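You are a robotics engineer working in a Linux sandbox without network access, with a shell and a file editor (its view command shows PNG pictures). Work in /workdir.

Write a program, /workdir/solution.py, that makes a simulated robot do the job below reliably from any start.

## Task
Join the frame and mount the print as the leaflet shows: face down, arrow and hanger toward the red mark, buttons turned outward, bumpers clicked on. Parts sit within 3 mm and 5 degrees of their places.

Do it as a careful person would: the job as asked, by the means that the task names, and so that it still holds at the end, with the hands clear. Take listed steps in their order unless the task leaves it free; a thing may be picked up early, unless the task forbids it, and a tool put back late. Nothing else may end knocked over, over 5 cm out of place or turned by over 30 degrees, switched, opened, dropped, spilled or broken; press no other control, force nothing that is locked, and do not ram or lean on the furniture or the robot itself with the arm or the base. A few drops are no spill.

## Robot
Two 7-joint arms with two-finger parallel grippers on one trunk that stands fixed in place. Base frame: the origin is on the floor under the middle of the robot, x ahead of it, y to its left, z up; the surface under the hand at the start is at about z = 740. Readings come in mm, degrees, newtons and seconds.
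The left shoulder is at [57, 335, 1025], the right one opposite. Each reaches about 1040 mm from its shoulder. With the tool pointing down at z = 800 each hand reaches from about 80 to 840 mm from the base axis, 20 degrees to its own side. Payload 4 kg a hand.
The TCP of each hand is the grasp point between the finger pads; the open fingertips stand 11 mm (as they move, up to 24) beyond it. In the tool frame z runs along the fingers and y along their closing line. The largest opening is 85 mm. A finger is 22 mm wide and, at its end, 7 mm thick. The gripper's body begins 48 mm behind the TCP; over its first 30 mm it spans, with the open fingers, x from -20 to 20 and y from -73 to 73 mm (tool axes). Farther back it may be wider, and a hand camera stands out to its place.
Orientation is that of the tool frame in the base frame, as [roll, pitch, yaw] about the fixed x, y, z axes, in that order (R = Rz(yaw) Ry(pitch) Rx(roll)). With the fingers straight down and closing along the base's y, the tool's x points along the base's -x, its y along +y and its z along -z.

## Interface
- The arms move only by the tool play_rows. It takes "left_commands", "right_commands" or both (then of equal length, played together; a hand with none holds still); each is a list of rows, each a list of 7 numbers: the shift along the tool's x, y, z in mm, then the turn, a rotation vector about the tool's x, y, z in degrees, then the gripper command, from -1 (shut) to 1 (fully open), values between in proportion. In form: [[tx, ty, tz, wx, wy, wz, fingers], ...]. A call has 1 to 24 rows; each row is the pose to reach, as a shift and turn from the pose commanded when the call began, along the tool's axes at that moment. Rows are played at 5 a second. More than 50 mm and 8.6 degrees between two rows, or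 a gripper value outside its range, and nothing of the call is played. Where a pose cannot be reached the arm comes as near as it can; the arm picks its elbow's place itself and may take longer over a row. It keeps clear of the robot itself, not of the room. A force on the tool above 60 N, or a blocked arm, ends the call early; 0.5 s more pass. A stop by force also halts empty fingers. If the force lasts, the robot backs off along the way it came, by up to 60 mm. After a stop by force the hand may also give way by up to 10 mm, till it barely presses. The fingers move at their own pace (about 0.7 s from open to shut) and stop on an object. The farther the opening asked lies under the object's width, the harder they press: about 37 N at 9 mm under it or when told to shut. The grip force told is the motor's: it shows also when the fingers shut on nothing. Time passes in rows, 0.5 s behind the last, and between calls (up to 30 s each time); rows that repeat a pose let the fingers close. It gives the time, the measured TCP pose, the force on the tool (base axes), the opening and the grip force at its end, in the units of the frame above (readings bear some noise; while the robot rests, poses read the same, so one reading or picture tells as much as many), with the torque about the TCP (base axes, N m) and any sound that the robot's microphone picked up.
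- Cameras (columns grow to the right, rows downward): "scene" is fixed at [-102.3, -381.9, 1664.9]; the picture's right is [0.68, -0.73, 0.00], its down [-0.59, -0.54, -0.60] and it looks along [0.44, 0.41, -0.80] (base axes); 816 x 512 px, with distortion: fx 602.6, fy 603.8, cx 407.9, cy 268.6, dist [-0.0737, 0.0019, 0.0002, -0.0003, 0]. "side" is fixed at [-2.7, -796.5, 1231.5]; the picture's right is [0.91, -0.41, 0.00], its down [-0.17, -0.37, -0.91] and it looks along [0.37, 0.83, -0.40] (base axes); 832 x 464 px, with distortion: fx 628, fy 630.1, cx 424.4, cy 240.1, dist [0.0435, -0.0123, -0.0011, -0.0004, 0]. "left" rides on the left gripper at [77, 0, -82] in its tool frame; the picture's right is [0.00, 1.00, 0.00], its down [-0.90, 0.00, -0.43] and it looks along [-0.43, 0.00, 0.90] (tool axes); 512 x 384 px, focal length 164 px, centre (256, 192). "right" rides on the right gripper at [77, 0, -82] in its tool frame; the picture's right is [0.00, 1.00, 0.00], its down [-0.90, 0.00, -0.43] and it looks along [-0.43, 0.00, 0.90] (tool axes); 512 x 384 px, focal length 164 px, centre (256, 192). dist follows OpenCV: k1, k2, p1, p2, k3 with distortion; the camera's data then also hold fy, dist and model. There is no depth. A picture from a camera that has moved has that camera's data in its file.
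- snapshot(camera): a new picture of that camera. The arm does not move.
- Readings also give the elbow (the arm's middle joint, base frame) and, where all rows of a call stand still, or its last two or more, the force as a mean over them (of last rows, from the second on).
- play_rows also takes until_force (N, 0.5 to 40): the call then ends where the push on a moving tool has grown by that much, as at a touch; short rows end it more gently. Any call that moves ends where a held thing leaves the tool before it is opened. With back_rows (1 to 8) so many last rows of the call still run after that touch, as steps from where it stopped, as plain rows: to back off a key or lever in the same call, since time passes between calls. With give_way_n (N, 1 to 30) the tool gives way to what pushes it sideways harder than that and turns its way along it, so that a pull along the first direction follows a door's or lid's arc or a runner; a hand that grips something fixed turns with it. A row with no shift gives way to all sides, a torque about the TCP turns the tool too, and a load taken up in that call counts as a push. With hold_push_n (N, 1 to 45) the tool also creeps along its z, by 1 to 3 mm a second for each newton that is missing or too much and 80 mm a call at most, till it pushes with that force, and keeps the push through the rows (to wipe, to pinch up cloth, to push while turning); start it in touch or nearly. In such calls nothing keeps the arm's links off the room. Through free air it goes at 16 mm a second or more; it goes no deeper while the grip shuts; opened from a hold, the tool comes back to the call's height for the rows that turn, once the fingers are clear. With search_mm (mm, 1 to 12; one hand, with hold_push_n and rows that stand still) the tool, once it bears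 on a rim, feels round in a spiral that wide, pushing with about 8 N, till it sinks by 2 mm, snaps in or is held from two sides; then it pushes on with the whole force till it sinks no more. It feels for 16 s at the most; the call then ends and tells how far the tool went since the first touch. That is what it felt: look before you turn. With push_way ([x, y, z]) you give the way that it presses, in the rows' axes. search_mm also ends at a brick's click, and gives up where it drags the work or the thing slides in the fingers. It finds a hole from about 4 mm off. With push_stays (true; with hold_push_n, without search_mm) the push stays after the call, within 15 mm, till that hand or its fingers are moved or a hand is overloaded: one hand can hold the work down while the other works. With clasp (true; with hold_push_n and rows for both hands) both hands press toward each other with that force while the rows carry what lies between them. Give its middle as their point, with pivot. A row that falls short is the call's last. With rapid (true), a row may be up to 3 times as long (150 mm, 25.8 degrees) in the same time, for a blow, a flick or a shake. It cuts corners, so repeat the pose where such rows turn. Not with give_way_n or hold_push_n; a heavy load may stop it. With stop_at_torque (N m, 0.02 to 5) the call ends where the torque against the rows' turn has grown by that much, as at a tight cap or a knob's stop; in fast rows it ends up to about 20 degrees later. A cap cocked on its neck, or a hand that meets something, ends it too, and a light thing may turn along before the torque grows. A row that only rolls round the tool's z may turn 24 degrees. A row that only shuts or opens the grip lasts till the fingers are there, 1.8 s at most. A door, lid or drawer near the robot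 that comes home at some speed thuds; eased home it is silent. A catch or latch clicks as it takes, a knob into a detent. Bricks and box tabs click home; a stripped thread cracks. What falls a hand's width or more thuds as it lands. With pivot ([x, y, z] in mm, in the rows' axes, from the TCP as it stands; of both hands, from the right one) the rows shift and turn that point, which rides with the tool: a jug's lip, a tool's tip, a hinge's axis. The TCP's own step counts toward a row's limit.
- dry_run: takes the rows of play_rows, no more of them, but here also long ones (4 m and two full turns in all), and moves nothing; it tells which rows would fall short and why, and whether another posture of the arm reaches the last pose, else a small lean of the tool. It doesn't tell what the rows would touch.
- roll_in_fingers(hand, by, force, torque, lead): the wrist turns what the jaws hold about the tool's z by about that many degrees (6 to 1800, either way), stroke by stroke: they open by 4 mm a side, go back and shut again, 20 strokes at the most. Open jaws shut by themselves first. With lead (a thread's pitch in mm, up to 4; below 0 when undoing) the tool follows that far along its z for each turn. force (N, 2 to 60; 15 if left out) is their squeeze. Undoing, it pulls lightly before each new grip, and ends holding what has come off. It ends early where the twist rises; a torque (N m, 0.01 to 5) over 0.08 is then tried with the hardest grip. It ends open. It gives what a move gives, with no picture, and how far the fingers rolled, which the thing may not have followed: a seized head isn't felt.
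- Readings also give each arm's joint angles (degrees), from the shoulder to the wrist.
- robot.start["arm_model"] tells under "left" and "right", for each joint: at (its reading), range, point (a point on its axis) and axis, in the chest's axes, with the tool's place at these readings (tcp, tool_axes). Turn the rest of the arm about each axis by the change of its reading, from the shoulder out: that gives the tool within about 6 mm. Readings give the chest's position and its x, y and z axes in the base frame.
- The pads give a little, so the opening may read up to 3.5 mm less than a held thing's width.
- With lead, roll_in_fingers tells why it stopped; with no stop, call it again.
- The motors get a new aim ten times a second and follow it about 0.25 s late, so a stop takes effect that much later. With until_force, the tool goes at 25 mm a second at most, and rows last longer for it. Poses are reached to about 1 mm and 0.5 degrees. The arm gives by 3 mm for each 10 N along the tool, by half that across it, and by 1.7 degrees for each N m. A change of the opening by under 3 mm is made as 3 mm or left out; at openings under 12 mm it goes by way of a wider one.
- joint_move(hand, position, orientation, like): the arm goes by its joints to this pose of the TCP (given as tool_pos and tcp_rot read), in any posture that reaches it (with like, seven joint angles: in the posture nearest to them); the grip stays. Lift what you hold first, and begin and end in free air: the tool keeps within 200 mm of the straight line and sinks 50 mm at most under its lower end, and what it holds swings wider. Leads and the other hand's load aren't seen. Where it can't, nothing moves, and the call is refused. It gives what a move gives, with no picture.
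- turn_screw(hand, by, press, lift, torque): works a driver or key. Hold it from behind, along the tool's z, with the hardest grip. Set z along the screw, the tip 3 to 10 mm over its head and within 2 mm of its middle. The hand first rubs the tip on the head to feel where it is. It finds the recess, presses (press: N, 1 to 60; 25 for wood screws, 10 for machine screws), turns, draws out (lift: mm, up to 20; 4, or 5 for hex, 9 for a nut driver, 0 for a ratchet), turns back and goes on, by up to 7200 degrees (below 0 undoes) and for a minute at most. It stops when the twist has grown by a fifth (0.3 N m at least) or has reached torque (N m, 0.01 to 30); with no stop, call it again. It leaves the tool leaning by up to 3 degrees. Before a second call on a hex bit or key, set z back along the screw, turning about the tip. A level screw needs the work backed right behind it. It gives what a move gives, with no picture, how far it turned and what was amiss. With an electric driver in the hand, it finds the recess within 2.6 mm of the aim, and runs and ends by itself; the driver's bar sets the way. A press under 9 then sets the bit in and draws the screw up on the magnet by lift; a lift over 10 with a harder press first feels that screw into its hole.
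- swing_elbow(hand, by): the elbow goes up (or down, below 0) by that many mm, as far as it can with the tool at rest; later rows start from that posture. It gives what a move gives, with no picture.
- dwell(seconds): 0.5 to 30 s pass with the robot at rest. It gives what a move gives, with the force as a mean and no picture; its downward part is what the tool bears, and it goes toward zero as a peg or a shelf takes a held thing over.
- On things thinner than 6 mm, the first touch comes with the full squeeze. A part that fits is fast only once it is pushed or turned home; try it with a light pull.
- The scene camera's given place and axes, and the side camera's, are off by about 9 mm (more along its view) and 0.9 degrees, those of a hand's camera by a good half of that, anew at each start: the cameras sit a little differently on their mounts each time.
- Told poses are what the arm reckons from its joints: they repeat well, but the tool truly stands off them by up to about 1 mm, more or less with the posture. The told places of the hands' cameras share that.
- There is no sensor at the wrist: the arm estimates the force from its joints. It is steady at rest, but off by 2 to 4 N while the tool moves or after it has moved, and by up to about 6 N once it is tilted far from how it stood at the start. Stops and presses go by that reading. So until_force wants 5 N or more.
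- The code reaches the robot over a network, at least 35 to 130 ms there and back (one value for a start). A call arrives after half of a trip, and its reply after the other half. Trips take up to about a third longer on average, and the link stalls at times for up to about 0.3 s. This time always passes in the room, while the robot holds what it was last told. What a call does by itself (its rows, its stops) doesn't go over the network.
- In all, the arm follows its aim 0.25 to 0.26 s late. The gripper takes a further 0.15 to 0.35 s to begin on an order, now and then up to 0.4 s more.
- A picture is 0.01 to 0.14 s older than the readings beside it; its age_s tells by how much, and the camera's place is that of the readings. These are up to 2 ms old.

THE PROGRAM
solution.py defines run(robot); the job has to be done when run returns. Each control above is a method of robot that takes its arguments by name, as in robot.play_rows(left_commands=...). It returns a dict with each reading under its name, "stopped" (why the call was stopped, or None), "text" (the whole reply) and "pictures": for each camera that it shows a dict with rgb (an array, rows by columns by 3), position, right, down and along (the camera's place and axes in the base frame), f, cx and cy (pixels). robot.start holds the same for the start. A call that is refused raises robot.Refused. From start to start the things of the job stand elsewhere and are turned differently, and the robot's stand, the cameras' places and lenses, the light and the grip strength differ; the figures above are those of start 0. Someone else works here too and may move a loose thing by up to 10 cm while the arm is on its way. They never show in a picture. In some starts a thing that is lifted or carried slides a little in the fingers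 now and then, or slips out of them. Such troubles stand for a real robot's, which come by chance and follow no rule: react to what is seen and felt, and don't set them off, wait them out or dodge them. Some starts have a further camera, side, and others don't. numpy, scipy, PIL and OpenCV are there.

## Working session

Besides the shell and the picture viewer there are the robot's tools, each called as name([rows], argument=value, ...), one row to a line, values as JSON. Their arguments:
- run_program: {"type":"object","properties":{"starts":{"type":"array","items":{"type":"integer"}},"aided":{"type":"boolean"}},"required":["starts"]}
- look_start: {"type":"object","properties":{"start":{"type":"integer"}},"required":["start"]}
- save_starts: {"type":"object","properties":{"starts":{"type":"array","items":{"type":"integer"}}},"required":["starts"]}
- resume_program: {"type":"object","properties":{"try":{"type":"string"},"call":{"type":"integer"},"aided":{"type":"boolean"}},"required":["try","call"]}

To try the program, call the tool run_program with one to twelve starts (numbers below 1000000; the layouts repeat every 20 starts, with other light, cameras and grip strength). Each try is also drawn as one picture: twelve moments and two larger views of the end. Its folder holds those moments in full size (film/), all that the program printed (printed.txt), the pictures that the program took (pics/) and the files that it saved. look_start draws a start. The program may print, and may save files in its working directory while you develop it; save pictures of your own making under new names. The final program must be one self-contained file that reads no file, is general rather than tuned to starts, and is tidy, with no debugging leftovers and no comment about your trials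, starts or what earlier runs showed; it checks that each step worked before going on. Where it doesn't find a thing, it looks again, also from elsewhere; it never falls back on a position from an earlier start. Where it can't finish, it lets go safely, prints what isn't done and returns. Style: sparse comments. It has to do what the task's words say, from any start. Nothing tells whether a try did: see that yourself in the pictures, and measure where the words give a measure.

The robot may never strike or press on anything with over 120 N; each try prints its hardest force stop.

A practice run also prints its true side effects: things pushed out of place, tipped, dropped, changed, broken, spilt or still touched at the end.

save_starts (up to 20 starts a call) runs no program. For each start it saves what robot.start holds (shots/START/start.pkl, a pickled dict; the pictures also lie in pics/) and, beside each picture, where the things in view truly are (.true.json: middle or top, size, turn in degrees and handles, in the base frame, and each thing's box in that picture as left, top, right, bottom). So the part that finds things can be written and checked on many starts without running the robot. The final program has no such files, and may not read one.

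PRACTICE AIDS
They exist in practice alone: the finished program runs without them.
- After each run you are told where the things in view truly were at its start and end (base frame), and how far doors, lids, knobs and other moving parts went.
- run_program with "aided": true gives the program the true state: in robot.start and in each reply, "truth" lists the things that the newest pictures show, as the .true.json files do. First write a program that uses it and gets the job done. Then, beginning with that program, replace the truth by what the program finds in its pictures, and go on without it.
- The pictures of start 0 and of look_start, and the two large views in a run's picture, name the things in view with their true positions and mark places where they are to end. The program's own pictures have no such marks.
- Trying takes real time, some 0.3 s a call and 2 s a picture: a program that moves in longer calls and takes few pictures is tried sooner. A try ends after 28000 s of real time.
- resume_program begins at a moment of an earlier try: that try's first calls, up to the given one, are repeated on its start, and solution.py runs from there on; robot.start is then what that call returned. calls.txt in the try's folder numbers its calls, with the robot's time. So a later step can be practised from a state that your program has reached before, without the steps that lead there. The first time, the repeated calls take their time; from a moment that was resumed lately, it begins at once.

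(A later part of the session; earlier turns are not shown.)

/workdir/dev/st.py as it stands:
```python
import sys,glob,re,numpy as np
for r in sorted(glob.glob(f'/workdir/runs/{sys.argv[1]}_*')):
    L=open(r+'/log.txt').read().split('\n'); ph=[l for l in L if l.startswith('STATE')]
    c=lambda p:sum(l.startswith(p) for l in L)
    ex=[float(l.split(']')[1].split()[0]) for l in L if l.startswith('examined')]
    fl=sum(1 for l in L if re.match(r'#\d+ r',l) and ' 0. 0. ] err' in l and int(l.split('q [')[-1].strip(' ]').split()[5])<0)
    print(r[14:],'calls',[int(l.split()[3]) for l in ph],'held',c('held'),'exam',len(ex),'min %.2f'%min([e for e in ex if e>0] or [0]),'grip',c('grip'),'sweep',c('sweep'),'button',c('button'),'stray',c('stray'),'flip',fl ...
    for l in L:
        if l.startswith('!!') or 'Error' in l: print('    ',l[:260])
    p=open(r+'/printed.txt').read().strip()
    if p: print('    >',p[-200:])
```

run_program(starts=[100,101,102,103,104,105,106,107,108,109,110,111])

```text
start 100: the program ran to its end; ended at 1087 s after 795 calls; force stops 0; side effects: none; picture: runs/063_start100/film.png
truly, at the start (base frame, mm): long moulding middle [515.0, -250.0, 761.0], turned -90.0 degrees; long moulding middle [355.0, -250.0, 761.0], turned -90.0 degrees; short moulding middle [435.0, -250.0, 761.0], turned -90.0 degrees; short moulding middle [285.0, -215.0, 761.0], turned 96.0 degrees; butterfly key middle [283.0, 99.0, 758.0], turned -40.0 degrees; butterfly key middle [429.0, 209.0, 758.0], turned -117.0 degrees; butterfly key middle [257.0, 43.0, 758.0], turned 26.0 degrees; butterfly key middle [252.0, -80.0, 758.0], turned -90.0 degrees; acrylic sheet middle [252.0, 345.0, 817.0], turned -90.0 degrees; large window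 mount middle [338.0, 345.0, 817.0], turned -90.0 degrees; river print middle [423.0, 345.0, 817.0], turned 90.0 degrees; buttoned back middle [507.0, 345.0, 817.0], turned -90.0 degrees; wall bumper middle [252.0, 75.0, 757.0], turned -90.0 degrees; wall bumper middle [282.0, 4.0, 757.0], turned -77.0 degrees; upper right frame button middle [504.0, 303.0, 871.0], turned to -0.0 degrees (shut 90.0, open 0.0); right frame button middle [505.0, 266.0, 815.0], turned to 0.0 degrees (shut 90.0, open 0.0)
truly, at the end (base frame, mm): long moulding middle [341.0, 50.0, 771.0], turned -90.0 degrees; long moulding middle [495.0, 50.0, 771.0], turned 90.0 degrees; short moulding middle [418.0, 152.0, 771.0], turned -180.0 degrees; short moulding middle [418.0, -52.0, 771.0], turned 0.0 degrees; butterfly key middle [337.0, 156.0, 775.0], turned 45.0 degrees; butterfly key middle [499.0, -56.0, 775.0], turned -135.0 degrees; butterfly key middle [337.0, -56.0, 775.0], turned -45.0 degrees; butterfly key middle [499.0, 157.0, 775.0], turned -45.0 degrees; acrylic sheet middle [418.0, 51.0, 768.0], turned -90.0 degrees; large window mount middle [418.0, 51.0, 770.0], turned -90.0 degrees; river print middle [418.0, 51.0, 771.0], turned -90.0 degrees; buttoned back middle [418.0, 50.0, 776.0], turned -90.0 degrees; wall bumper middle [381.0, -18.0, 780.0], turned -134.0 degrees; wall bumper middle [380.0, 118.0, 780.0], turned -106.0 degrees; baby t-shirt middle [685.0, 421.0, 775.0], its own corners (two of the hem, then the upper outer ends) [[717.0, 443.0, 745.0], [735.0, 374.0, 745.0], [724.0, 359.0, 745.0], [621.0, 469.0, 745.0]], the middle of its top edge [682.0, 377.0, 782.0], 22% lying open; card tray middle [685.0, 420.0, 767.0], turned 90.0 degrees
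truly, parts that move: upper right frame button turns from 90 (shut) to 0 (open) degrees: -0 at the start, -0 to 90 on the way, 90 at the end; right frame button turns from 90 (shut) to 0 (open) degrees: 0 at the start, 0 to 90 on the way, 90 at the end; upper left frame button turns from 90 (shut) to 0 (open) degrees: -0 at the start, -0 to 90 on the way, 90 at the end; lower right frame button turns from 90 (shut) to 0 (open) degrees: 0 at the start, 0 to 90 on the way, 90 at the end; lower left frame button turns from 90 (shut) to 0 (open) degrees: 0 at the start, 0 to 90 on the way, 90 at the end; left frame button turns from 90 (shut) to 0 (open) degrees: 0 at the start, 0 to 90 on the way, 90 at the end

start 101: the program ran to its end; ended at 1298 s after 903 calls; force stops 0; side effects: none; picture: runs/063_start101/film.png
truly, at the start (base frame, mm): long moulding middle [597.0, -293.0, 761.0], turned -65.0 degrees; long moulding middle [394.0, -272.0, 761.0], turned 92.0 degrees; short moulding middle [485.0, -250.0, 761.0], turned -90.0 degrees; short moulding middle [314.0, -296.0, 761.0], turned -107.0 degrees; butterfly key middle [314.0, 74.0, 758.0], turned 99.0 degrees; butterfly key middle [337.0, 119.0, 758.0], turned 178.0 degrees; butterfly key middle [354.0, -105.0, 758.0], turned 15.0 degrees; butterfly key middle [302.0, -46.0, 758.0], turned 15.0 degrees; acrylic sheet middle [302.0, 345.0, 817.0], turned -90.0 degrees; large window mount middle [388.0, 345.0, 817.0], turned -90.0 degrees; river print middle [473.0, 345.0, 817.0], turned 90.0 degrees; buttoned back middle [557.0, 345.0, 817.0], turned -90.0 degrees; wall bumper middle [333.0, 18.0, 757.0], turned 72.0 degrees; wall bumper middle [431.0, -107.0, 757.0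], turned 49.0 degrees; upper right frame button middle [554.0, 303.0, 871.0], turned to -0.0 degrees (shut 90.0, open 0.0); right frame button middle [555.0, 266.0, 815.0], turned to 0.0 degrees (shut 90.0, open 0.0)
truly, at the end (base frame, mm): long moulding middle [391.0, 50.0, 771.0], turned -90.0 degrees; long moulding middle [545.0, 50.0, 771.0], turned 90.0 degrees; short moulding middle [468.0, 152.0, 771.0], turned -180.0 degrees; short moulding middle [469.0, -53.0, 771.0], turned 0.0 degrees; butterfly key middle [387.0, 156.0, 775.0], turned 45.0 degrees; butterfly key middle [549.0, -57.0, 775.0], turned -135.0 degrees; butterfly key middle [387.0, -56.0, 775.0], turned -45.0 degrees; butterfly key middle [549.0, 156.0, 775.0], turned -47.0 degrees; acrylic sheet middle [468.0, 51.0, 768.0], turned -90.0 degrees; large window mount middle [469.0, 51.0, 770.0], turned -90.0 degrees; river print middle [468.0, 51.0, 771.0], turned -90.0 degrees; buttoned back middle [468.0, 51.0, 776.0], turned -90.0 degrees; wall bumper middle [431.0, -18.0, 780.0], turned 28.0 degrees; wall bumper middle [430.0, 118.0, 780.0], turned 64.0 degrees; left frame button middle [468.0, 131.0, 779.0], turned to 90.0 degrees (shut 90.0, open 0.0); baby t-shirt middle [735.0, 421.0, 775.0], its own corners (two of the hem, then the upper outer ends) [[767.0, 443.0, 745.0], [785.0, 374.0, 745.0], [774.0, 359.0, 745.0], [671.0, 469.0, 745.0]], the middle of its top edge [732.0, 377.0, 782.0], 22% lying open
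truly, parts that move: upper right frame button turns from 90 (shut) to 0 (open) degrees: -0 at the start, -0 to 90 on the way, 90 at the end; right frame button turns from 90 (shut) to 0 (open) degrees: 0 at the start, 0 to 90 on the way, 90 at the end; upper left frame button turns from 90 (shut) to 0 (open) degrees: -0 at the start, -0 to 90 on the way, 90 at the end; lower right frame button turns from 90 (shut) to 0 (open) degrees: 0 at the start, 0 to 90 on the way, 90 at the end; lower left frame button turns from 90 (shut) to 0 (open) degrees: 0 at the start, 0 to 90 on the way, 90 at the end; left frame button turns from 90 (shut) to 0 (open) degrees: 0 at the start, 0 to 90 on the way, 90 at the end

start 102: the program ran to its end; ended at 1205 s after 883 calls; force stops 0; side effects: none; picture: runs/063_start102/film.png
truly, at the start (base frame, mm): long moulding middle [511.0, -306.0, 761.0], turned 105.0 degrees; long moulding middle [355.0, -250.0, 761.0], turned -90.0 degrees; short moulding middle [435.0, -250.0, 761.0], turned -90.0 degrees; short moulding middle [266.0, -183.0, 761.0], turned -92.0 degrees; butterfly key middle [252.0, 180.0, 758.0], turned -90.0 degrees; butterfly key middle [280.0, 16.0, 758.0], turned -66.0 degrees; butterfly key middle [284.0, 108.0, 758.0], turned 30.0 degrees; butterfly key middle [286.0, -33.0, 758.0], turned -19.0 degrees; acrylic sheet middle [252.0, 345.0, 817.0], turned -90.0 degrees; large window mount middle [338.0, 345.0, 817.0], turned -90.0 degrees; river print middle [423.0, 345.0, 817.0], turned 90.0 degrees; buttoned back middle [507.0, 345.0, 817.0], turned -90.0 degrees; wall bumper middle [252.0, 75.0, 757.0], turned -90.0 degrees; wall bumper middle [252.0, 25.0, 757.0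], turned -90.0 degrees; upper right frame button middle [504.0, 303.0, 871.0], turned to -0.0 degrees (shut 90.0, open 0.0); right frame button middle [505.0, 266.0, 815.0], turned to -0.0 degrees (shut 90.0, open 0.0)
truly, at the end (base frame, mm): long moulding middle [495.0, 51.0, 771.0], turned 90.0 degrees; long moulding middle [341.0, 51.0, 771.0], turned -90.0 degrees; short moulding middle [418.0, 153.0, 771.0], turned -180.0 degrees; short moulding middle [418.0, -51.0, 771.0], turned 0.0 degrees; butterfly key middle [499.0, -55.0, 775.0], turned -134.0 degrees; butterfly key middle [499.0, 157.0, 775.0], turned -45.0 degrees; butterfly key middle [338.0, -55.0, 775.0], turned -46.0 degrees; butterfly key middle [337.0, 156.0, 775.0], turned 45.0 degrees; acrylic sheet middle [418.0, 51.0, 768.0], turned -90.0 degrees; large window mount middle [418.0, 52.0, 770.0], turned -90.0 degrees; river print middle [419.0, 52.0, 771.0], turned -90.0 degrees; buttoned back middle [418.0, 51.0, 776.0], turned -90.0 degrees; wall bumper middle [380.0, 119.0, 780.0], turned -131.0 degrees; wall bumper middle [381.0, -17.0, 780.0], turned -139.0 degrees; baby t-shirt middle [685.0, 421.0, 775.0], its own corners (two of the hem, then the upper outer ends) [[717.0, 443.0, 745.0], [735.0, 374.0, 745.0], [724.0, 359.0, 745.0], [621.0, 469.0, 745.0]], the middle of its top edge [682.0, 377.0, 782.0], 22% lying open; card tray middle [685.0, 420.0, 767.0], turned 90.0 degrees
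truly, parts that move: upper right frame button turns from 90 (shut) to 0 (open) degrees: -0 at the start, -0 to 90 on the way, 90 at the end; right frame button turns from 90 (shut) to 0 (open) degrees: -0 at the start, -0 to 90 on the way, 90 at the end; upper left frame button turns from 90 (shut) to 0 (open) degrees: -0 at the start, -0 to 90 on the way, 90 at the end; lower right frame button turns from 90 (shut) to 0 (open) degrees: 0 at the start, 0 to 90 on the way, 90 at the end; lower left frame button turns from 90 (shut) to 0 (open) degrees: 0 at the start, 0 to 90 on the way, 90 at the end; left frame button turns from 90 (shut) to 0 (open) degrees: 0 at the start, 0 to 90 on the way, 90 at the end

start 103: the program ran to its end; ended at 1218 s after 867 calls; force stops 0; side effects: none; picture: runs/063_start103/film.png
truly, at the start (base frame, mm): long moulding middle [527.0, -221.0, 761.0], turned 90.0 degrees; long moulding middle [355.0, -150.0, 761.0], turned -90.0 degrees; short moulding middle [435.0, -150.0, 761.0], turned -90.0 degrees; short moulding middle [275.0, -150.0, 761.0], turned -90.0 degrees; butterfly key middle [275.0, 230.0, 758.0], turned -88.0 degrees; butterfly key middle [280.0, 308.0, 758.0], turned -43.0 degrees; butterfly key middle [289.0, 93.0, 758.0], turned -70.0 degrees; butterfly key middle [283.0, 55.0, 758.0], turned -152.0 degrees; acrylic sheet middle [252.0, 445.0, 817.0], turned -90.0 degrees; large window mount middle [338.0, 445.0, 817.0], turned -90.0 degrees; river print middle [423.0, 445.0, 817.0], turned 90.0 degrees; buttoned back middle [508.0, 445.0, 817.0], turned -90.0 degrees; wall bumper middle [281.0, -5.0, 757.0], turned 167.0 degrees; wall bumper middle [275.0, 140.0, 757.0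], turned -17.0 degrees; upper right frame button middle [504.0, 403.0, 871.0], turned to -0.0 degrees (shut 90.0, open 0.0); right frame button middle [505.0, 366.0, 815.0], turned to 0.0 degrees (shut 90.0, open 0.0)
truly, at the end (base frame, mm): long moulding middle [495.0, 151.0, 771.0], turned 90.0 degrees; long moulding middle [341.0, 151.0, 771.0], turned -90.0 degrees; short moulding middle [419.0, 253.0, 771.0], turned -180.0 degrees; short moulding middle [419.0, 49.0, 771.0], turned 0.0 degrees; butterfly key middle [337.0, 257.0, 775.0], turned -136.0 degrees; butterfly key middle [338.0, 45.0, 775.0], turned -47.0 degrees; butterfly key middle [499.0, 45.0, 775.0], turned 48.0 degrees; butterfly key middle [499.0, 257.0, 775.0], turned 136.0 degrees; acrylic sheet middle [418.0, 152.0, 768.0], turned -90.0 degrees; large window mount middle [419.0, 151.0, 770.0], turned -90.0 degrees; river print middle [419.0, 152.0, 771.0], turned -90.0 degrees; buttoned back middle [418.0, 151.0, 776.0], turned -90.0 degrees; wall bumper middle [380.0, 218.0, 780.0], turned 118.0 degrees; wall bumper middle [381.0, 82.0, 780.0], turned -64.0 degrees; left frame button middle [418.0, 232.0, 779.0], turned to 90.0 degrees (shut 90.0, open 0.0); upper left frame button middle [474.0, 191.0, 779.0], turned to 90.0 degrees (shut 90.0, open 0.0)
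truly, parts that move: upper right frame button turns from 90 (shut) to 0 (open) degrees: -0 at the start, -0 to 90 on the way, 90 at the end; right frame button turns from 90 (shut) to 0 (open) degrees: 0 at the start, 0 to 90 on the way, 90 at the end; upper left frame button turns from 90 (shut) to 0 (open) degrees: -0 at the start, -0 to 90 on the way, 90 at the end; lower right frame button turns from 90 (shut) to 0 (open) degrees: 0 at the start, 0 to 90 on the way, 90 at the end; lower left frame button turns from 90 (shut) to 0 (open) degrees: 0 at the start, 0 to 90 on the way, 90 at the end; left frame button turns from 90 (shut) to 0 (open) degrees: 0 at the start, 0 to 90 on the way, 90 at the end

start 104: the program ran to its end; ended at 1185 s after 829 calls; force stops 0; side effects: none; picture: runs/063_start104/film.png
truly, at the start (base frame, mm): long moulding middle [515.0, -150.0, 761.0], turned -90.0 degrees; long moulding middle [354.0, -198.0, 761.0], turned -88.0 degrees; short moulding middle [435.0, -150.0, 761.0], turned -90.0 degrees; short moulding middle [281.0, -196.0, 761.0], turned 80.0 degrees; butterfly key middle [267.0, 301.0, 758.0], turned 160.0 degrees; butterfly key middle [286.0, 214.0, 758.0], turned 17.0 degrees; butterfly key middle [283.0, 163.0, 758.0], turned -140.0 degrees; butterfly key middle [284.0, 90.0, 758.0], turned 97.0 degrees; acrylic sheet middle [252.0, 445.0, 817.0], turned -90.0 degrees; large window mount middle [338.0, 445.0, 817.0], turned -90.0 degrees; river print middle [423.0, 445.0, 817.0], turned 90.0 degrees; buttoned back middle [507.0, 445.0, 817.0], turned -90.0 degrees; wall bumper middle [306.0, 310.0, 757.0], turned 31.0 degrees; wall bumper middle [252.0, 125.0, 757.0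], turned -90.0 degrees; upper right frame button middle [504.0, 403.0, 871.0], turned to -0.0 degrees (shut 90.0, open 0.0); upper left frame button middle [504.0, 483.0, 871.0], turned to -0.0 degrees (shut 90.0, open 0.0)
truly, at the end (base frame, mm): long moulding middle [341.0, 151.0, 771.0], turned -90.0 degrees; long moulding middle [495.0, 151.0, 771.0], turned 90.0 degrees; short moulding middle [418.0, 253.0, 771.0], turned -180.0 degrees; short moulding middle [418.0, 48.0, 771.0], turned 0.0 degrees; butterfly key middle [337.0, 45.0, 775.0], turned 136.0 degrees; butterfly key middle [499.0, 45.0, 775.0], turned 48.0 degrees; butterfly key middle [337.0, 257.0, 775.0], turned -135.0 degrees; butterfly key middle [499.0, 257.0, 775.0], turned 135.0 degrees; acrylic sheet middle [417.0, 152.0, 768.0], turned -90.0 degrees; large window mount middle [417.0, 152.0, 770.0], turned -90.0 degrees; river print middle [417.0, 152.0, 771.0], turned -90.0 degrees; buttoned back middle [418.0, 150.0, 776.0], turned -89.0 degrees; wall bumper middle [379.0, 218.0, 780.0], turned -14.0 degrees; wall bumper middle [381.0, 82.0, 780.0], turned -132.0 degrees; left frame button middle [417.0, 231.0, 779.0], turned to 90.0 degrees (shut 90.0, open 0.0); upper left frame button middle [473.0, 191.0, 779.0], turned to 90.0 degrees (shut 90.0, open 0.0)
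truly, parts that move: upper right frame button turns from 90 (shut) to 0 (open) degrees: -0 at the start, -0 to 90 on the way, 90 at the end; upper left frame button turns from 90 (shut) to 0 (open) degrees: -0 at the start, -0 to 90 on the way, 90 at the end; right frame button turns from 90 (shut) to 0 (open) degrees: -0 at the start, -0 to 90 on the way, 90 at the end; lower right frame button turns from 90 (shut) to 0 (open) degrees: 0 at the start, 0 to 90 on the way, 90 at the end; lower left frame button turns from 90 (shut) to 0 (open) degrees: 0 at the start, 0 to 90 on the way, 90 at the end; left frame button turns from 90 (shut) to 0 (open) degrees: 0 at the start, 0 to 90 on the way, 90 at the end

start 105: the program ran to its end; ended at 1121 s after 838 calls; force stops 0; side effects: none; picture: runs/063_start105/film.png
truly, at the start (base frame, mm): long moulding middle [596.0, -341.0, 761.0], turned -120.0 degrees; long moulding middle [432.0, -268.0, 761.0], turned 93.0 degrees; short moulding middle [485.0, -300.0, 761.0], turned -90.0 degrees; short moulding middle [304.0, -382.0, 761.0], turned -76.0 degrees; butterfly key middle [424.0, 157.0, 758.0], turned 65.0 degrees; butterfly key middle [560.0, 160.0, 758.0], turned 83.0 degrees; butterfly key middle [341.0, -156.0, 758.0], turned 177.0 degrees; butterfly key middle [312.0, -94.0, 758.0], turned 51.0 degrees; acrylic sheet middle [302.0, 295.0, 817.0], turned -90.0 degrees; large window mount middle [388.0, 295.0, 817.0], turned -90.0 degrees; river print middle [473.0, 295.0, 817.0], turned 90.0 degrees; buttoned back middle [557.0, 295.0, 817.0], turned -90.0 degrees; wall bumper middle [335.0, 4.0, 757.0], turned 79.0 degrees; wall bumper middle [302.0, -25.0, 757.0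], turned -90.0 degrees; upper right frame button middle [554.0, 253.0, 871.0], turned to -0.0 degrees (shut 90.0, open 0.0); right frame button middle [555.0, 216.0, 815.0], turned to 0.0 degrees (shut 90.0, open 0.0)
truly, at the end (base frame, mm): long moulding middle [391.0, 0.0, 771.0], turned -90.0 degrees; long moulding middle [545.0, 1.0, 771.0], turned 90.0 degrees; short moulding middle [468.0, 103.0, 771.0], turned -180.0 degrees; short moulding middle [468.0, -102.0, 771.0], turned 0.0 degrees; butterfly key middle [387.0, 107.0, 775.0], turned 45.0 degrees; butterfly key middle [549.0, -106.0, 775.0], turned 48.0 degrees; butterfly key middle [387.0, -106.0, 775.0], turned 137.0 degrees; butterfly key middle [549.0, 107.0, 775.0], turned 136.0 degrees; acrylic sheet middle [468.0, 2.0, 768.0], turned -90.0 degrees; large window mount middle [467.0, 2.0, 770.0], turned -90.0 degrees; river print middle [467.0, 2.0, 771.0], turned -90.0 degrees; buttoned back middle [469.0, 0.0, 776.0], turned -90.0 degrees; wall bumper middle [431.0, 67.0, 780.0], turned 64.0 degrees; wall bumper middle [431.0, -69.0, 780.0], turned -132.0 degrees; baby t-shirt middle [735.0, 371.0, 775.0], its own corners (two of the hem, then the upper outer ends) [[767.0, 393.0, 745.0], [785.0, 324.0, 745.0], [774.0, 309.0, 745.0], [671.0, 419.0, 745.0]], the middle of its top edge [732.0, 327.0, 782.0], 22% lying open
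truly, parts that move: upper right frame button turns from 90 (shut) to 0 (open) degrees: -0 at the start, -0 to 90 on the way, 90 at the end; right frame button turns from 90 (shut) to 0 (open) degrees: 0 at the start, 0 to 90 on the way, 90 at the end; upper left frame button turns from 90 (shut) to 0 (open) degrees: -0 at the start, -0 to 90 on the way, 90 at the end; left frame button turns from 90 (shut) to 0 (open) degrees: 0 at the start, 0 to 90 on the way, 90 at the end; lower right frame button turns from 90 (shut) to 0 (open) degrees: 0 at the start, 0 to 90 on the way, 90 at the end; lower left frame button turns from 90 (shut) to 0 (open) degrees: 0 at the start, 0 to 90 on the way, 90 at the end

start 106: the program ran to its end; ended at 1283 s after 896 calls; force stops 0; side effects: none; picture: runs/063_start106/film.png
truly, at the start (base frame, mm): long moulding middle [565.0, -350.0, 761.0], turned -90.0 degrees; long moulding middle [405.0, -350.0, 761.0], turned -90.0 degrees; short moulding middle [487.0, -448.0, 761.0], turned 89.0 degrees; short moulding middle [281.0, -281.0, 761.0], turned 102.0 degrees; butterfly key middle [310.0, 96.0, 758.0], turned -23.0 degrees; butterfly key middle [324.0, 26.0, 758.0], turned -63.0 degrees; butterfly key middle [333.0, -62.0, 758.0], turned 3.0 degrees; butterfly key middle [589.0, -207.0, 758.0], turned -127.0 degrees; acrylic sheet middle [302.0, 245.0, 817.0], turned -90.0 degrees; large window mount middle [388.0, 245.0, 817.0], turned -90.0 degrees; river print middle [473.0, 245.0, 817.0], turned 90.0 degrees; buttoned back middle [557.0, 245.0, 817.0], turned -90.0 degrees; wall bumper middle [339.0, -117.0, 757.0], turned 174.0 degrees; wall bumper middle [302.0, -8.0, 757.0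], turned 0.0 degrees; upper right frame button middle [554.0, 203.0, 871.0], turned to -0.0 degrees (shut 90.0, open 0.0); right frame button middle [555.0, 166.0, 815.0], turned to 0.0 degrees (shut 90.0, open 0.0)
truly, at the end (base frame, mm): long moulding middle [545.0, -49.0, 771.0], turned 90.0 degrees; long moulding middle [390.0, -49.0, 771.0], turned -90.0 degrees; short moulding middle [468.0, 53.0, 771.0], turned -180.0 degrees; short moulding middle [468.0, -151.0, 771.0], turned 0.0 degrees; butterfly key middle [387.0, -155.0, 775.0], turned -45.0 degrees; butterfly key middle [548.0, 57.0, 775.0], turned -44.0 degrees; butterfly key middle [549.0, -155.0, 775.0], turned 45.0 degrees; butterfly key middle [387.0, 57.0, 775.0], turned -135.0 degrees; acrylic sheet middle [468.0, -48.0, 768.0], turned -90.0 degrees; large window mount middle [468.0, -48.0, 770.0], turned -90.0 degrees; river print middle [468.0, -48.0, 771.0], turned -90.0 degrees; buttoned back middle [467.0, -50.0, 776.0], turned -90.0 degrees; wall bumper middle [429.0, 18.0, 780.0], turned 177.0 degrees; wall bumper middle [429.0, -118.0, 780.0], turned -42.0 degrees; right frame button middle [467.0, -131.0, 779.0], turned to 90.0 degrees (shut 90.0, open 0.0); lower right frame button middle [411.0, -90.0, 779.0], turned to 90.0 degrees (shut 90.0, open 0.0)
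truly, parts that move: upper right frame button turns from 90 (shut) to 0 (open) degrees: -0 at the start, -0 to 90 on the way, 90 at the end; right frame button turns from 90 (shut) to 0 (open) degrees: 0 at the start, 0 to 90 on the way, 90 at the end; upper left frame button turns from 90 (shut) to 0 (open) degrees: -0 at the start, -0 to 90 on the way, 90 at the end; left frame button turns from 90 (shut) to 0 (open) degrees: 0 at the start, 0 to 90 on the way, 90 at the end; lower right frame button turns from 90 (shut) to 0 (open) degrees: 0 at the start, 0 to 90 on the way, 90 at the end; lower left frame button turns from 90 (shut) to 0 (open) degrees: 0 at the start, 0 to 90 on the way, 90 at the end

start 107: the program ran to its end; ended at 1394 s after 1025 calls; force stops 0; side effects: none; picture: runs/063_start107/film.png
truly, at the start (base frame, mm): long moulding middle [577.0, -335.0, 761.0], turned 78.0 degrees; long moulding middle [405.0, -300.0, 761.0], turned -90.0 degrees; short moulding middle [485.0, -300.0, 761.0], turned -90.0 degrees; short moulding middle [295.0, -332.0, 761.0], turned -122.0 degrees; butterfly key middle [301.0, 0.0, 758.0], turned -33.0 degrees; butterfly key middle [328.0, -100.0, 758.0], turned 79.0 degrees; butterfly key middle [338.0, 26.0, 758.0], turned -93.0 degrees; butterfly key middle [302.0, -130.0, 758.0], turned -90.0 degrees; acrylic sheet middle [302.0, 295.0, 817.0], turned -90.0 degrees; large window mount middle [388.0, 295.0, 817.0], turned -90.0 degrees; river print middle [473.0, 295.0, 817.0], turned 90.0 degrees; buttoned back middle [557.0, 295.0, 817.0], turned -90.0 degrees; wall bumper middle [318.0, 90.0, 757.0], turned -122.0 degrees; wall bumper middle [333.0, -40.0, 757.0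], turned 20.0 degrees; upper right frame button middle [554.0, 253.0, 871.0], turned to -0.0 degrees (shut 90.0, open 0.0); right frame button middle [555.0, 216.0, 815.0], turned to 0.0 degrees (shut 90.0, open 0.0)
truly, at the end (base frame, mm): long moulding middle [545.0, 0.0, 771.0], turned 90.0 degrees; long moulding middle [391.0, 0.0, 771.0], turned -90.0 degrees; short moulding middle [468.0, 102.0, 771.0], turned -180.0 degrees; short moulding middle [468.0, -102.0, 771.0], turned 0.0 degrees; butterfly key middle [549.0, 107.0, 775.0], turned -45.0 degrees; butterfly key middle [387.0, 106.0, 775.0], turned 45.0 degrees; butterfly key middle [549.0, -106.0, 775.0], turned -133.0 degrees; butterfly key middle [387.0, -106.0, 775.0], turned -43.0 degrees; acrylic sheet middle [467.0, 1.0, 768.0], turned -90.0 degrees; large window mount middle [467.0, 1.0, 770.0], turned -90.0 degrees; river print middle [467.0, 1.0, 771.0], turned -90.0 degrees; buttoned back middle [469.0, 0.0, 776.0], turned -90.0 degrees; wall bumper middle [431.0, -68.0, 780.0], turned -162.0 degrees; wall bumper middle [431.0, 68.0, 780.0], turned -21.0 degrees; baby t-shirt middle [735.0, 371.0, 775.0], its own corners (two of the hem, then the upper outer ends) [[767.0, 393.0, 745.0], [785.0, 324.0, 745.0], [774.0, 309.0, 745.0], [671.0, 419.0, 745.0]], the middle of its top edge [732.0, 327.0, 782.0], 22% lying open
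truly, parts that move: upper right frame button turns from 90 (shut) to 0 (open) degrees: -0 at the start, -0 to 90 on the way, 90 at the end; right frame button turns from 90 (shut) to 0 (open) degrees: 0 at the start, 0 to 90 on the way, 90 at the end; upper left frame button turns from 90 (shut) to 0 (open) degrees: -0 at the start, -0 to 90 on the way, 90 at the end; left frame button turns from 90 (shut) to 0 (open) degrees: 0 at the start, 0 to 90 on the way, 90 at the end; lower right frame button turns from 90 (shut) to 0 (open) degrees: 0 at the start, 0 to 90 on the way, 90 at the end; lower left frame button turns from 90 (shut) to 0 (open) degrees: 0 at the start, 0 to 90 on the way, 90 at the end

start 108: the program ran to its end; ended at 1330 s after 863 calls; force stops 0; side effects: none; picture: runs/063_start108/film.png
truly, at the start (base frame, mm): long moulding middle [565.0, -150.0, 761.0], turned -90.0 degrees; long moulding middle [405.0, -150.0, 761.0], turned -90.0 degrees; short moulding middle [486.0, -156.0, 761.0], turned 77.0 degrees; short moulding middle [314.0, -216.0, 761.0], turned 105.0 degrees; butterfly key middle [323.0, 254.0, 758.0], turned 88.0 degrees; butterfly key middle [375.0, 308.0, 758.0], turned -27.0 degrees; butterfly key middle [335.0, 56.0, 758.0], turned -3.0 degrees; butterfly key middle [309.0, 210.0, 758.0], turned -162.0 degrees; acrylic sheet middle [302.0, 445.0, 817.0], turned -90.0 degrees; large window mount middle [388.0, 445.0, 817.0], turned -90.0 degrees; river print middle [473.0, 445.0, 817.0], turned 90.0 degrees; buttoned back middle [557.0, 445.0, 817.0], turned -90.0 degrees; wall bumper middle [343.0, -9.0, 757.0], turned 177.0 degrees; wall bumper middle [328.0, 88.0, 757.0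], turned -87.0 degrees; upper right frame button middle [554.0, 403.0, 871.0], turned to -0.0 degrees (shut 90.0, open 0.0); right frame button middle [555.0, 366.0, 815.0], turned to 0.0 degrees (shut 90.0, open 0.0)
truly, at the end (base frame, mm): long moulding middle [391.0, 151.0, 771.0], turned -90.0 degrees; long moulding middle [545.0, 151.0, 771.0], turned 90.0 degrees; short moulding middle [468.0, 49.0, 771.0], turned 0.0 degrees; short moulding middle [468.0, 253.0, 771.0], turned 180.0 degrees; butterfly key middle [549.0, 44.0, 775.0], turned 45.0 degrees; butterfly key middle [387.0, 45.0, 775.0], turned -46.0 degrees; butterfly key middle [549.0, 257.0, 775.0], turned -45.0 degrees; butterfly key middle [387.0, 257.0, 775.0], turned -135.0 degrees; acrylic sheet middle [467.0, 152.0, 768.0], turned -90.0 degrees; large window mount middle [496.0, 175.0, 778.0], turned 179.0 degrees; river print middle [454.0, 150.0, 782.0], turned -91.0 degrees; buttoned back middle [460.0, 151.0, 787.0], turned -90.0 degrees; wall bumper middle [343.0, -9.0, 757.0], turned 177.0 degrees; wall bumper middle [328.0, 88.0, 757.0], turned -87.0 degrees; left frame button middle [462.0, 230.0, 789.0], turned to 0.0 degrees (shut 90.0, open 0.0); lower left frame button middle [406.0, 193.0, 789.0], turned to 0.0 degrees (shut 90.0, open 0.0)
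truly, parts that move: upper right frame button turns from 90 (shut) to 0 (open) degrees: -0 at the start, -0 to -0 on the way, 0 at the end; right frame button turns from 90 (shut) to 0 (open) degrees: 0 at the start, 0 to 0 on the way, 0 at the end; upper left frame button turns from 90 (shut) to 0 (open) degrees: -0 at the start, -0 to -0 on the way, 0 at the end; lower right frame button turns from 90 (shut) to 0 (open) degrees: 0 at the start, 0 to 0 on the way, 0 at the end; lower left frame button turns from 90 (shut) to 0 (open) degrees: 0 at the start, 0 to 0 on the way, 0 at the end; left frame button turns from 90 (shut) to 0 (open) degrees: 0 at the start, 0 to 0 on the way, 0 at the end
Stopped, as a sheet does not lie flat in the frame. Not done: laying in the back, turning the buttons, clicking on the bumpers.

start 109: the program ran to its end; ended at 1069 s after 794 calls; force stops 0; side effects: none; picture: runs/063_start109/film.png
truly, at the start (base frame, mm): long moulding middle [527.0, -314.0, 761.0], turned -85.0 degrees; long moulding middle [355.0, -250.0, 761.0], turned -90.0 degrees; short moulding middle [402.0, -298.0, 761.0], turned -90.0 degrees; short moulding middle [275.0, -250.0, 761.0], turned -90.0 degrees; butterfly key middle [265.0, 146.0, 758.0], turned 31.0 degrees; butterfly key middle [286.0, 111.0, 758.0], turned 103.0 degrees; butterfly key middle [282.0, -28.0, 758.0], turned -7.0 degrees; butterfly key middle [285.0, 47.0, 758.0], turned -70.0 degrees; acrylic sheet middle [252.0, 345.0, 817.0], turned -90.0 degrees; large window mount middle [338.0, 345.0, 817.0], turned -90.0 degrees; river print middle [423.0, 345.0, 817.0], turned 90.0 degrees; buttoned back middle [507.0, 345.0, 817.0], turned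 -90.0 degrees; wall bumper middle [263.0, -102.0, 757.0], turned 172.0 degrees; wall bumper middle [252.0, 25.0, 757.0], turned -90.0 degrees; upper right frame button middle [504.0, 303.0, 871.0], turned to -0.0 degrees (shut 90.0, open 0.0); right frame button middle [505.0, 266.0, 815.0], turned to 0.0 degrees (shut 90.0, open 0.0)
truly, at the end (base frame, mm): long moulding middle [495.0, 52.0, 771.0], turned 90.0 degrees; long moulding middle [340.0, 52.0, 771.0], turned -90.0 degrees; short moulding middle [418.0, 153.0, 771.0], turned -180.0 degrees; short moulding middle [418.0, -51.0, 771.0], turned 0.0 degrees; butterfly key middle [337.0, 158.0, 775.0], turned 45.0 degrees; butterfly key middle [499.0, -54.0, 775.0], turned 46.0 degrees; butterfly key middle [337.0, -54.0, 775.0], turned -45.0 degrees; butterfly key middle [499.0, 157.0, 775.0], turned -45.0 degrees; acrylic sheet middle [417.0, 52.0, 768.0], turned -90.0 degrees; large window mount middle [417.0, 52.0, 770.0], turned -90.0 degrees; river print middle [417.0, 52.0, 771.0], turned -90.0 degrees; buttoned back middle [418.0, 51.0, 776.0], turned -89.0 degrees; wall bumper middle [379.0, 118.0, 780.0], turned 129.0 degrees; wall bumper middle [381.0, -18.0, 780.0], turned -135.0 degrees; baby t-shirt middle [685.0, 421.0, 775.0], its own corners (two of the hem, then the upper outer ends) [[717.0, 443.0, 745.0], [735.0, 374.0, 745.0], [724.0, 359.0, 745.0], [621.0, 469.0, 745.0]], the middle of its top edge [682.0, 377.0, 782.0], 22% lying open; card tray middle [685.0, 420.0, 767.0], turned 90.0 degrees
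truly, parts that move: upper right frame button turns from 90 (shut) to 0 (open) degrees: -0 at the start, -0 to 90 on the way, 90 at the end; right frame button turns from 90 (shut) to 0 (open) degrees: 0 at the start, 0 to 90 on the way, 90 at the end; upper left frame button turns from 90 (shut) to 0 (open) degrees: -0 at the start, -0 to 90 on the way, 90 at the end; lower right frame button turns from 90 (shut) to 0 (open) degrees: 0 at the start, 0 to 90 on the way, 90 at the end; lower left frame button turns from 90 (shut) to 0 (open) degrees: 0 at the start, 0 to 90 on the way, 90 at the end; left frame button turns from 90 (shut) to 0 (open) degrees: 0 at the start, 0 to 90 on the way, 90 at the end

start 110: the program ran to its end; ended at 1226 s after 832 calls; force stops 0; side effects: none; picture: runs/063_start110/film.png
truly, at the start (base frame, mm): long moulding middle [594.0, -180.0, 761.0], turned 86.0 degrees; long moulding middle [405.0, -150.0, 761.0], turned -90.0 degrees; short moulding middle [485.0, -150.0, 761.0], turned -90.0 degrees; short moulding middle [331.0, -211.0, 761.0], turned 106.0 degrees; butterfly key middle [306.0, 308.0, 758.0], turned 91.0 degrees; butterfly key middle [318.0, 215.0, 758.0], turned -155.0 degrees; butterfly key middle [420.0, -5.0, 758.0], turned 4.0 degrees; butterfly key middle [318.0, 50.0, 758.0], turned 35.0 degrees; acrylic sheet middle [302.0, 445.0, 817.0], turned -90.0 degrees; large window mount middle [388.0, 445.0, 817.0], turned -90.0 degrees; river print middle [473.0, 445.0, 817.0], turned 90.0 degrees; buttoned back middle [557.0, 445.0, 817.0], turned -90.0 degrees; wall bumper middle [431.0, 304.0, 757.0], turned 112.0 degrees; wall bumper middle [332.0, 102.0, 757.0],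 turned -13.0 degrees; upper right frame button middle [554.0, 403.0, 871.0], turned to -0.0 degrees (shut 90.0, open 0.0); right frame button middle [555.0, 366.0, 815.0], turned to -0.0 degrees (shut 90.0, open 0.0)
truly, at the end (base frame, mm): long moulding middle [545.0, 150.0, 771.0], turned 90.0 degrees; long moulding middle [391.0, 149.0, 771.0], turned -90.0 degrees; short moulding middle [468.0, 47.0, 771.0], turned 0.0 degrees; short moulding middle [468.0, 252.0, 771.0], turned -180.0 degrees; butterfly key middle [387.0, 43.0, 775.0], turned 138.0 degrees; butterfly key middle [387.0, 255.0, 775.0], turned -135.0 degrees; butterfly key middle [549.0, 43.0, 775.0], turned 45.0 degrees; butterfly key middle [550.0, 256.0, 775.0], turned -45.0 degrees; acrylic sheet middle [468.0, 150.0, 768.0], turned -90.0 degrees; large window mount middle [468.0, 150.0, 770.0], turned -90.0 degrees; river print middle [468.0, 150.0, 771.0], turned -90.0 degrees; buttoned back middle [468.0, 149.0, 776.0], turned -89.0 degrees; wall bumper middle [430.0, 217.0, 780.0], turned 98.0 degrees; wall bumper middle [431.0, 81.0, 780.0], turned -73.0 degrees; left frame button middle [468.0, 230.0, 779.0], turned to 90.0 degrees (shut 90.0, open 0.0); lower left frame button middle [412.0, 189.0, 779.0], turned to 90.0 degrees (shut 90.0, open 0.0)
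truly, parts that move: upper right frame button turns from 90 (shut) to 0 (open) degrees: -0 at the start, -0 to 90 on the way, 90 at the end; right frame button turns from 90 (shut) to 0 (open) degrees: -0 at the start, -0 to 90 on the way, 90 at the end; upper left frame button turns from 90 (shut) to 0 (open) degrees: -0 at the start, -0 to 90 on the way, 90 at the end; lower right frame button turns from 90 (shut) to 0 (open) degrees: 0 at the start, 0 to 90 on the way, 90 at the end; lower left frame button turns from 90 (shut) to 0 (open) degrees: 0 at the start, 0 to 90 on the way, 90 at the end; left frame button turns from 90 (shut) to 0 (open) degrees: 0 at the start, 0 to 90 on the way, 90 at the end

start 111: the program ran to its end; ended at 1145 s after 840 calls; force stops 0; side effects: none; picture: runs/063_start111/film.png
truly, at the start (base frame, mm): long moulding middle [515.0, -250.0, 761.0], turned -90.0 degrees; long moulding middle [355.0, -250.0, 761.0], turned -90.0 degrees; short moulding middle [435.0, -250.0, 761.0], turned -90.0 degrees; short moulding middle [250.0, -316.0, 761.0], turned -56.0 degrees; butterfly key middle [426.0, -105.0, 758.0], turned 38.0 degrees; butterfly key middle [279.0, 206.0, 758.0], turned -174.0 degrees; butterfly key middle [277.0, 71.0, 758.0], turned 27.0 degrees; butterfly key middle [256.0, -108.0, 758.0], turned 174.0 degrees; acrylic sheet middle [252.0, 345.0, 817.0], turned -90.0 degrees; large window mount middle [338.0, 345.0, 817.0], turned -90.0 degrees; river print middle [423.0, 345.0, 817.0], turned 90.0 degrees; buttoned back middle [507.0, 345.0, 817.0], turned -90.0 degrees; wall bumper middle [284.0, 151.0, 757.0], turned 9.0 degrees; wall bumper middle [287.0, 7.0, 757.0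], turned -49.0 degrees; upper right frame button middle [504.0, 303.0, 871.0], turned to -0.0 degrees (shut 90.0, open 0.0); right frame button middle [505.0, 266.0, 815.0], turned to 0.0 degrees (shut 90.0, open 0.0)
truly, at the end (base frame, mm): long moulding middle [340.0, 50.0, 771.0], turned -90.0 degrees; long moulding middle [494.0, 51.0, 771.0], turned 90.0 degrees; short moulding middle [417.0, 152.0, 771.0], turned -180.0 degrees; short moulding middle [418.0, -52.0, 771.0], turned 0.0 degrees; butterfly key middle [336.0, 156.0, 775.0], turned 45.0 degrees; butterfly key middle [499.0, -55.0, 775.0], turned -135.0 degrees; butterfly key middle [336.0, -56.0, 775.0], turned -45.0 degrees; butterfly key middle [498.0, 157.0, 775.0], turned 135.0 degrees; acrylic sheet middle [417.0, 51.0, 768.0], turned -90.0 degrees; river print middle [417.0, 51.0, 771.0], turned -90.0 degrees; buttoned back middle [418.0, 49.0, 776.0], turned -89.0 degrees; wall bumper middle [380.0, -19.0, 780.0], turned -6.0 degrees; wall bumper middle [379.0, 117.0, 780.0], turned -64.0 degrees; baby t-shirt middle [685.0, 421.0, 775.0], its own corners (two of the hem, then the upper outer ends) [[717.0, 443.0, 745.0], [735.0, 374.0, 745.0], [724.0, 359.0, 745.0], [621.0, 469.0, 745.0]], the middle of its top edge [682.0, 377.0, 782.0], 22% lying open; card tray middle [685.0, 420.0, 767.0], turned 90.0 degrees; left frame button middle [417.0, 130.0, 779.0], turned to 90.0 degrees (shut 90.0, open 0.0)
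truly, parts that move: upper right frame button turns from 90 (shut) to 0 (open) degrees: -0 at the start, -0 to 90 on the way, 90 at the end; right frame button turns from 90 (shut) to 0 (open) degrees: 0 at the start, 0 to 90 on the way, 90 at the end; upper left frame button turns from 90 (shut) to 0 (open) degrees: -0 at the start, -0 to 90 on the way, 90 at the end; left frame button turns from 90 (shut) to 0 (open) degrees: 0 at the start, 0 to 90 on the way, 90 at the end; lower right frame button turns from 90 (shut) to 0 (open) degrees: 0 at the start, 0 to 90 on the way, 90 at the end; lower left frame button turns from 90 (shut) to 0 (open) degrees: 0 at the start, 0 to 90 on the way, 90 at the end
```

```bash
cd /workdir && python3 dev/st.py 063; grep -n "STATE" runs/063_start108/log.txt
```

```text
063_start100 calls [69, 181, 423, 467, 509, 564, 605, 704, 791] held 4 exam 7 min 0.81 grip 7 sweep 0 button 12 stray 0 flip 0 short 0
063_start101 calls [69, 179, 461, 505, 613, 668, 709, 817, 899] held 4 exam 7 min 0.84 grip 7 sweep 5 button 12 stray 0 flip 0 short 0
063_start102 calls [69, 261, 491, 535, 590, 645, 686, 794, 879] held 4 exam 8 min 0.80 grip 8 sweep 1 button 12 stray 2 flip 0 short 0
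     !! r [416.75 20.71 830. -89.93 -0. 0. ] pose [420.9 -64.8 829.3 -90. -0.4 0.1] Upset('the right hand was stopped: stopped in row 5 (right hand): the held thing left the tool; the commanded pose is now the measured one')
     !! r [416.75 20.71 830. -89.93 0. 0. ] pose [416.9 21.3 830.2 -90.1 0.2 0.1] Upset('the right hand was stopped: stopped in row 7 (right hand): the held thing left the tool; the commanded pose is now the measured one')
063_start103 calls [69, 182, 465, 506, 559, 627, 668, 774, 863] held 4 exam 8 min 0.82 grip 8 sweep 2 button 12 stray 0 flip 0 short 0
063_start104 calls [69, 193, 422, 463, 504, 559, 600, 715, 825] held 4 exam 7 min 0.84 grip 7 sweep 0 button 13 stray 0 flip 0 short 0
063_start105 calls [69, 194, 462, 505, 546, 601, 642, 749, 834] held 4 exam 8 min 0.74 grip 8 sweep 0 button 12 stray 0 flip 0 short 0
063_start106 calls [69, 213, 455, 496, 551, 653, 694, 807, 892] held 4 exam 7 min 0.86 grip 7 sweep 1 button 13 stray 0 flip 0 short 0
     !! l [ 473.61 245.99 1025.67 90.07 0. 0. ] pose [473.47 245.82 997.7 90.2 0. -0.2 ] Upset('the left hand was stopped: stopped in row 4 (left hand): the held thing left the tool; the commanded pose is now the measured one')
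063_start107 calls [69, 360, 633, 679, 720, 781, 826, 932, 1021] held 4 exam 7 min 0.88 grip 7 sweep 0 button 12 stray 3 flip 0 short 0
     !! r [ 400.99 -298.96 830. -90.11 0. 0. ] pose [ 401.2 -298.7 830. -90. -0.3 0.1] Upset('the right hand was stopped: stopped in row 2 (right hand): the held thing left the tool; the commanded pose is now the measured one')
     !! r [466.65 -30.55 830. -90.05 0. 0. ] pose [465.4 -31.7 829.3 -89.7 -0.1 0.2] Upset('the right hand was stopped: stopped in row 7 (right hand): the held thing left the tool; the commanded pose is now the measured one')
     !! r [ 362.6 -262.7 830. -88.31 0. 0. ] pose [ 362.3 -261.4 830.3 -88.3 -0.4 -0.01] Upset('the right hand was stopped: stopped in row 2 (right hand): the held thing left the tool; the commanded pose is now the measured one')
063_start108 calls [85, 203, 426, 469, 511, 630] held 4 exam 5 min 0.72 grip 5 sweep 13 button 0 stray 0 flip 0 short 0
     !! l [ 473.85 445.53 1025.67 90.14 0. 0. ] pose [ 474.32 445.72 1010.3 90.2 0. -0.3 ] Upset('the left hand was stopped: stopped in row 4 (left hand): the held thing left the tool; the commanded pose is now the measured one')
    > Stopped, as a sheet does not lie flat in the frame. Not done: laying in the back, turning the buttons, clicking on the bumpers.
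063_start109 calls [69, 193, 413, 457, 499, 554, 595, 705, 790] held 4 exam 6 min 0.87 grip 6 sweep 0 button 12 stray 0 flip 0 short 0
063_start110 calls [69, 182, 462, 505, 547, 602, 643, 744, 828] held 4 exam 8 min 0.79 grip 8 sweep 0 button 12 stray 0 flip 0 short 0
063_start111 calls [69, 189, 463, 507, 549, 604, 645, 750, 836] held 4 exam 8 min 0.80 grip 8 sweep 0 button 12 stray 0 flip 0 short 0
67:STATE 9 call 85
184:STATE 8 call 203
431:STATE 7 call 426
477:STATE 6 call 469
521:STATE 5 call 511
644:STATE 4 call 630
```

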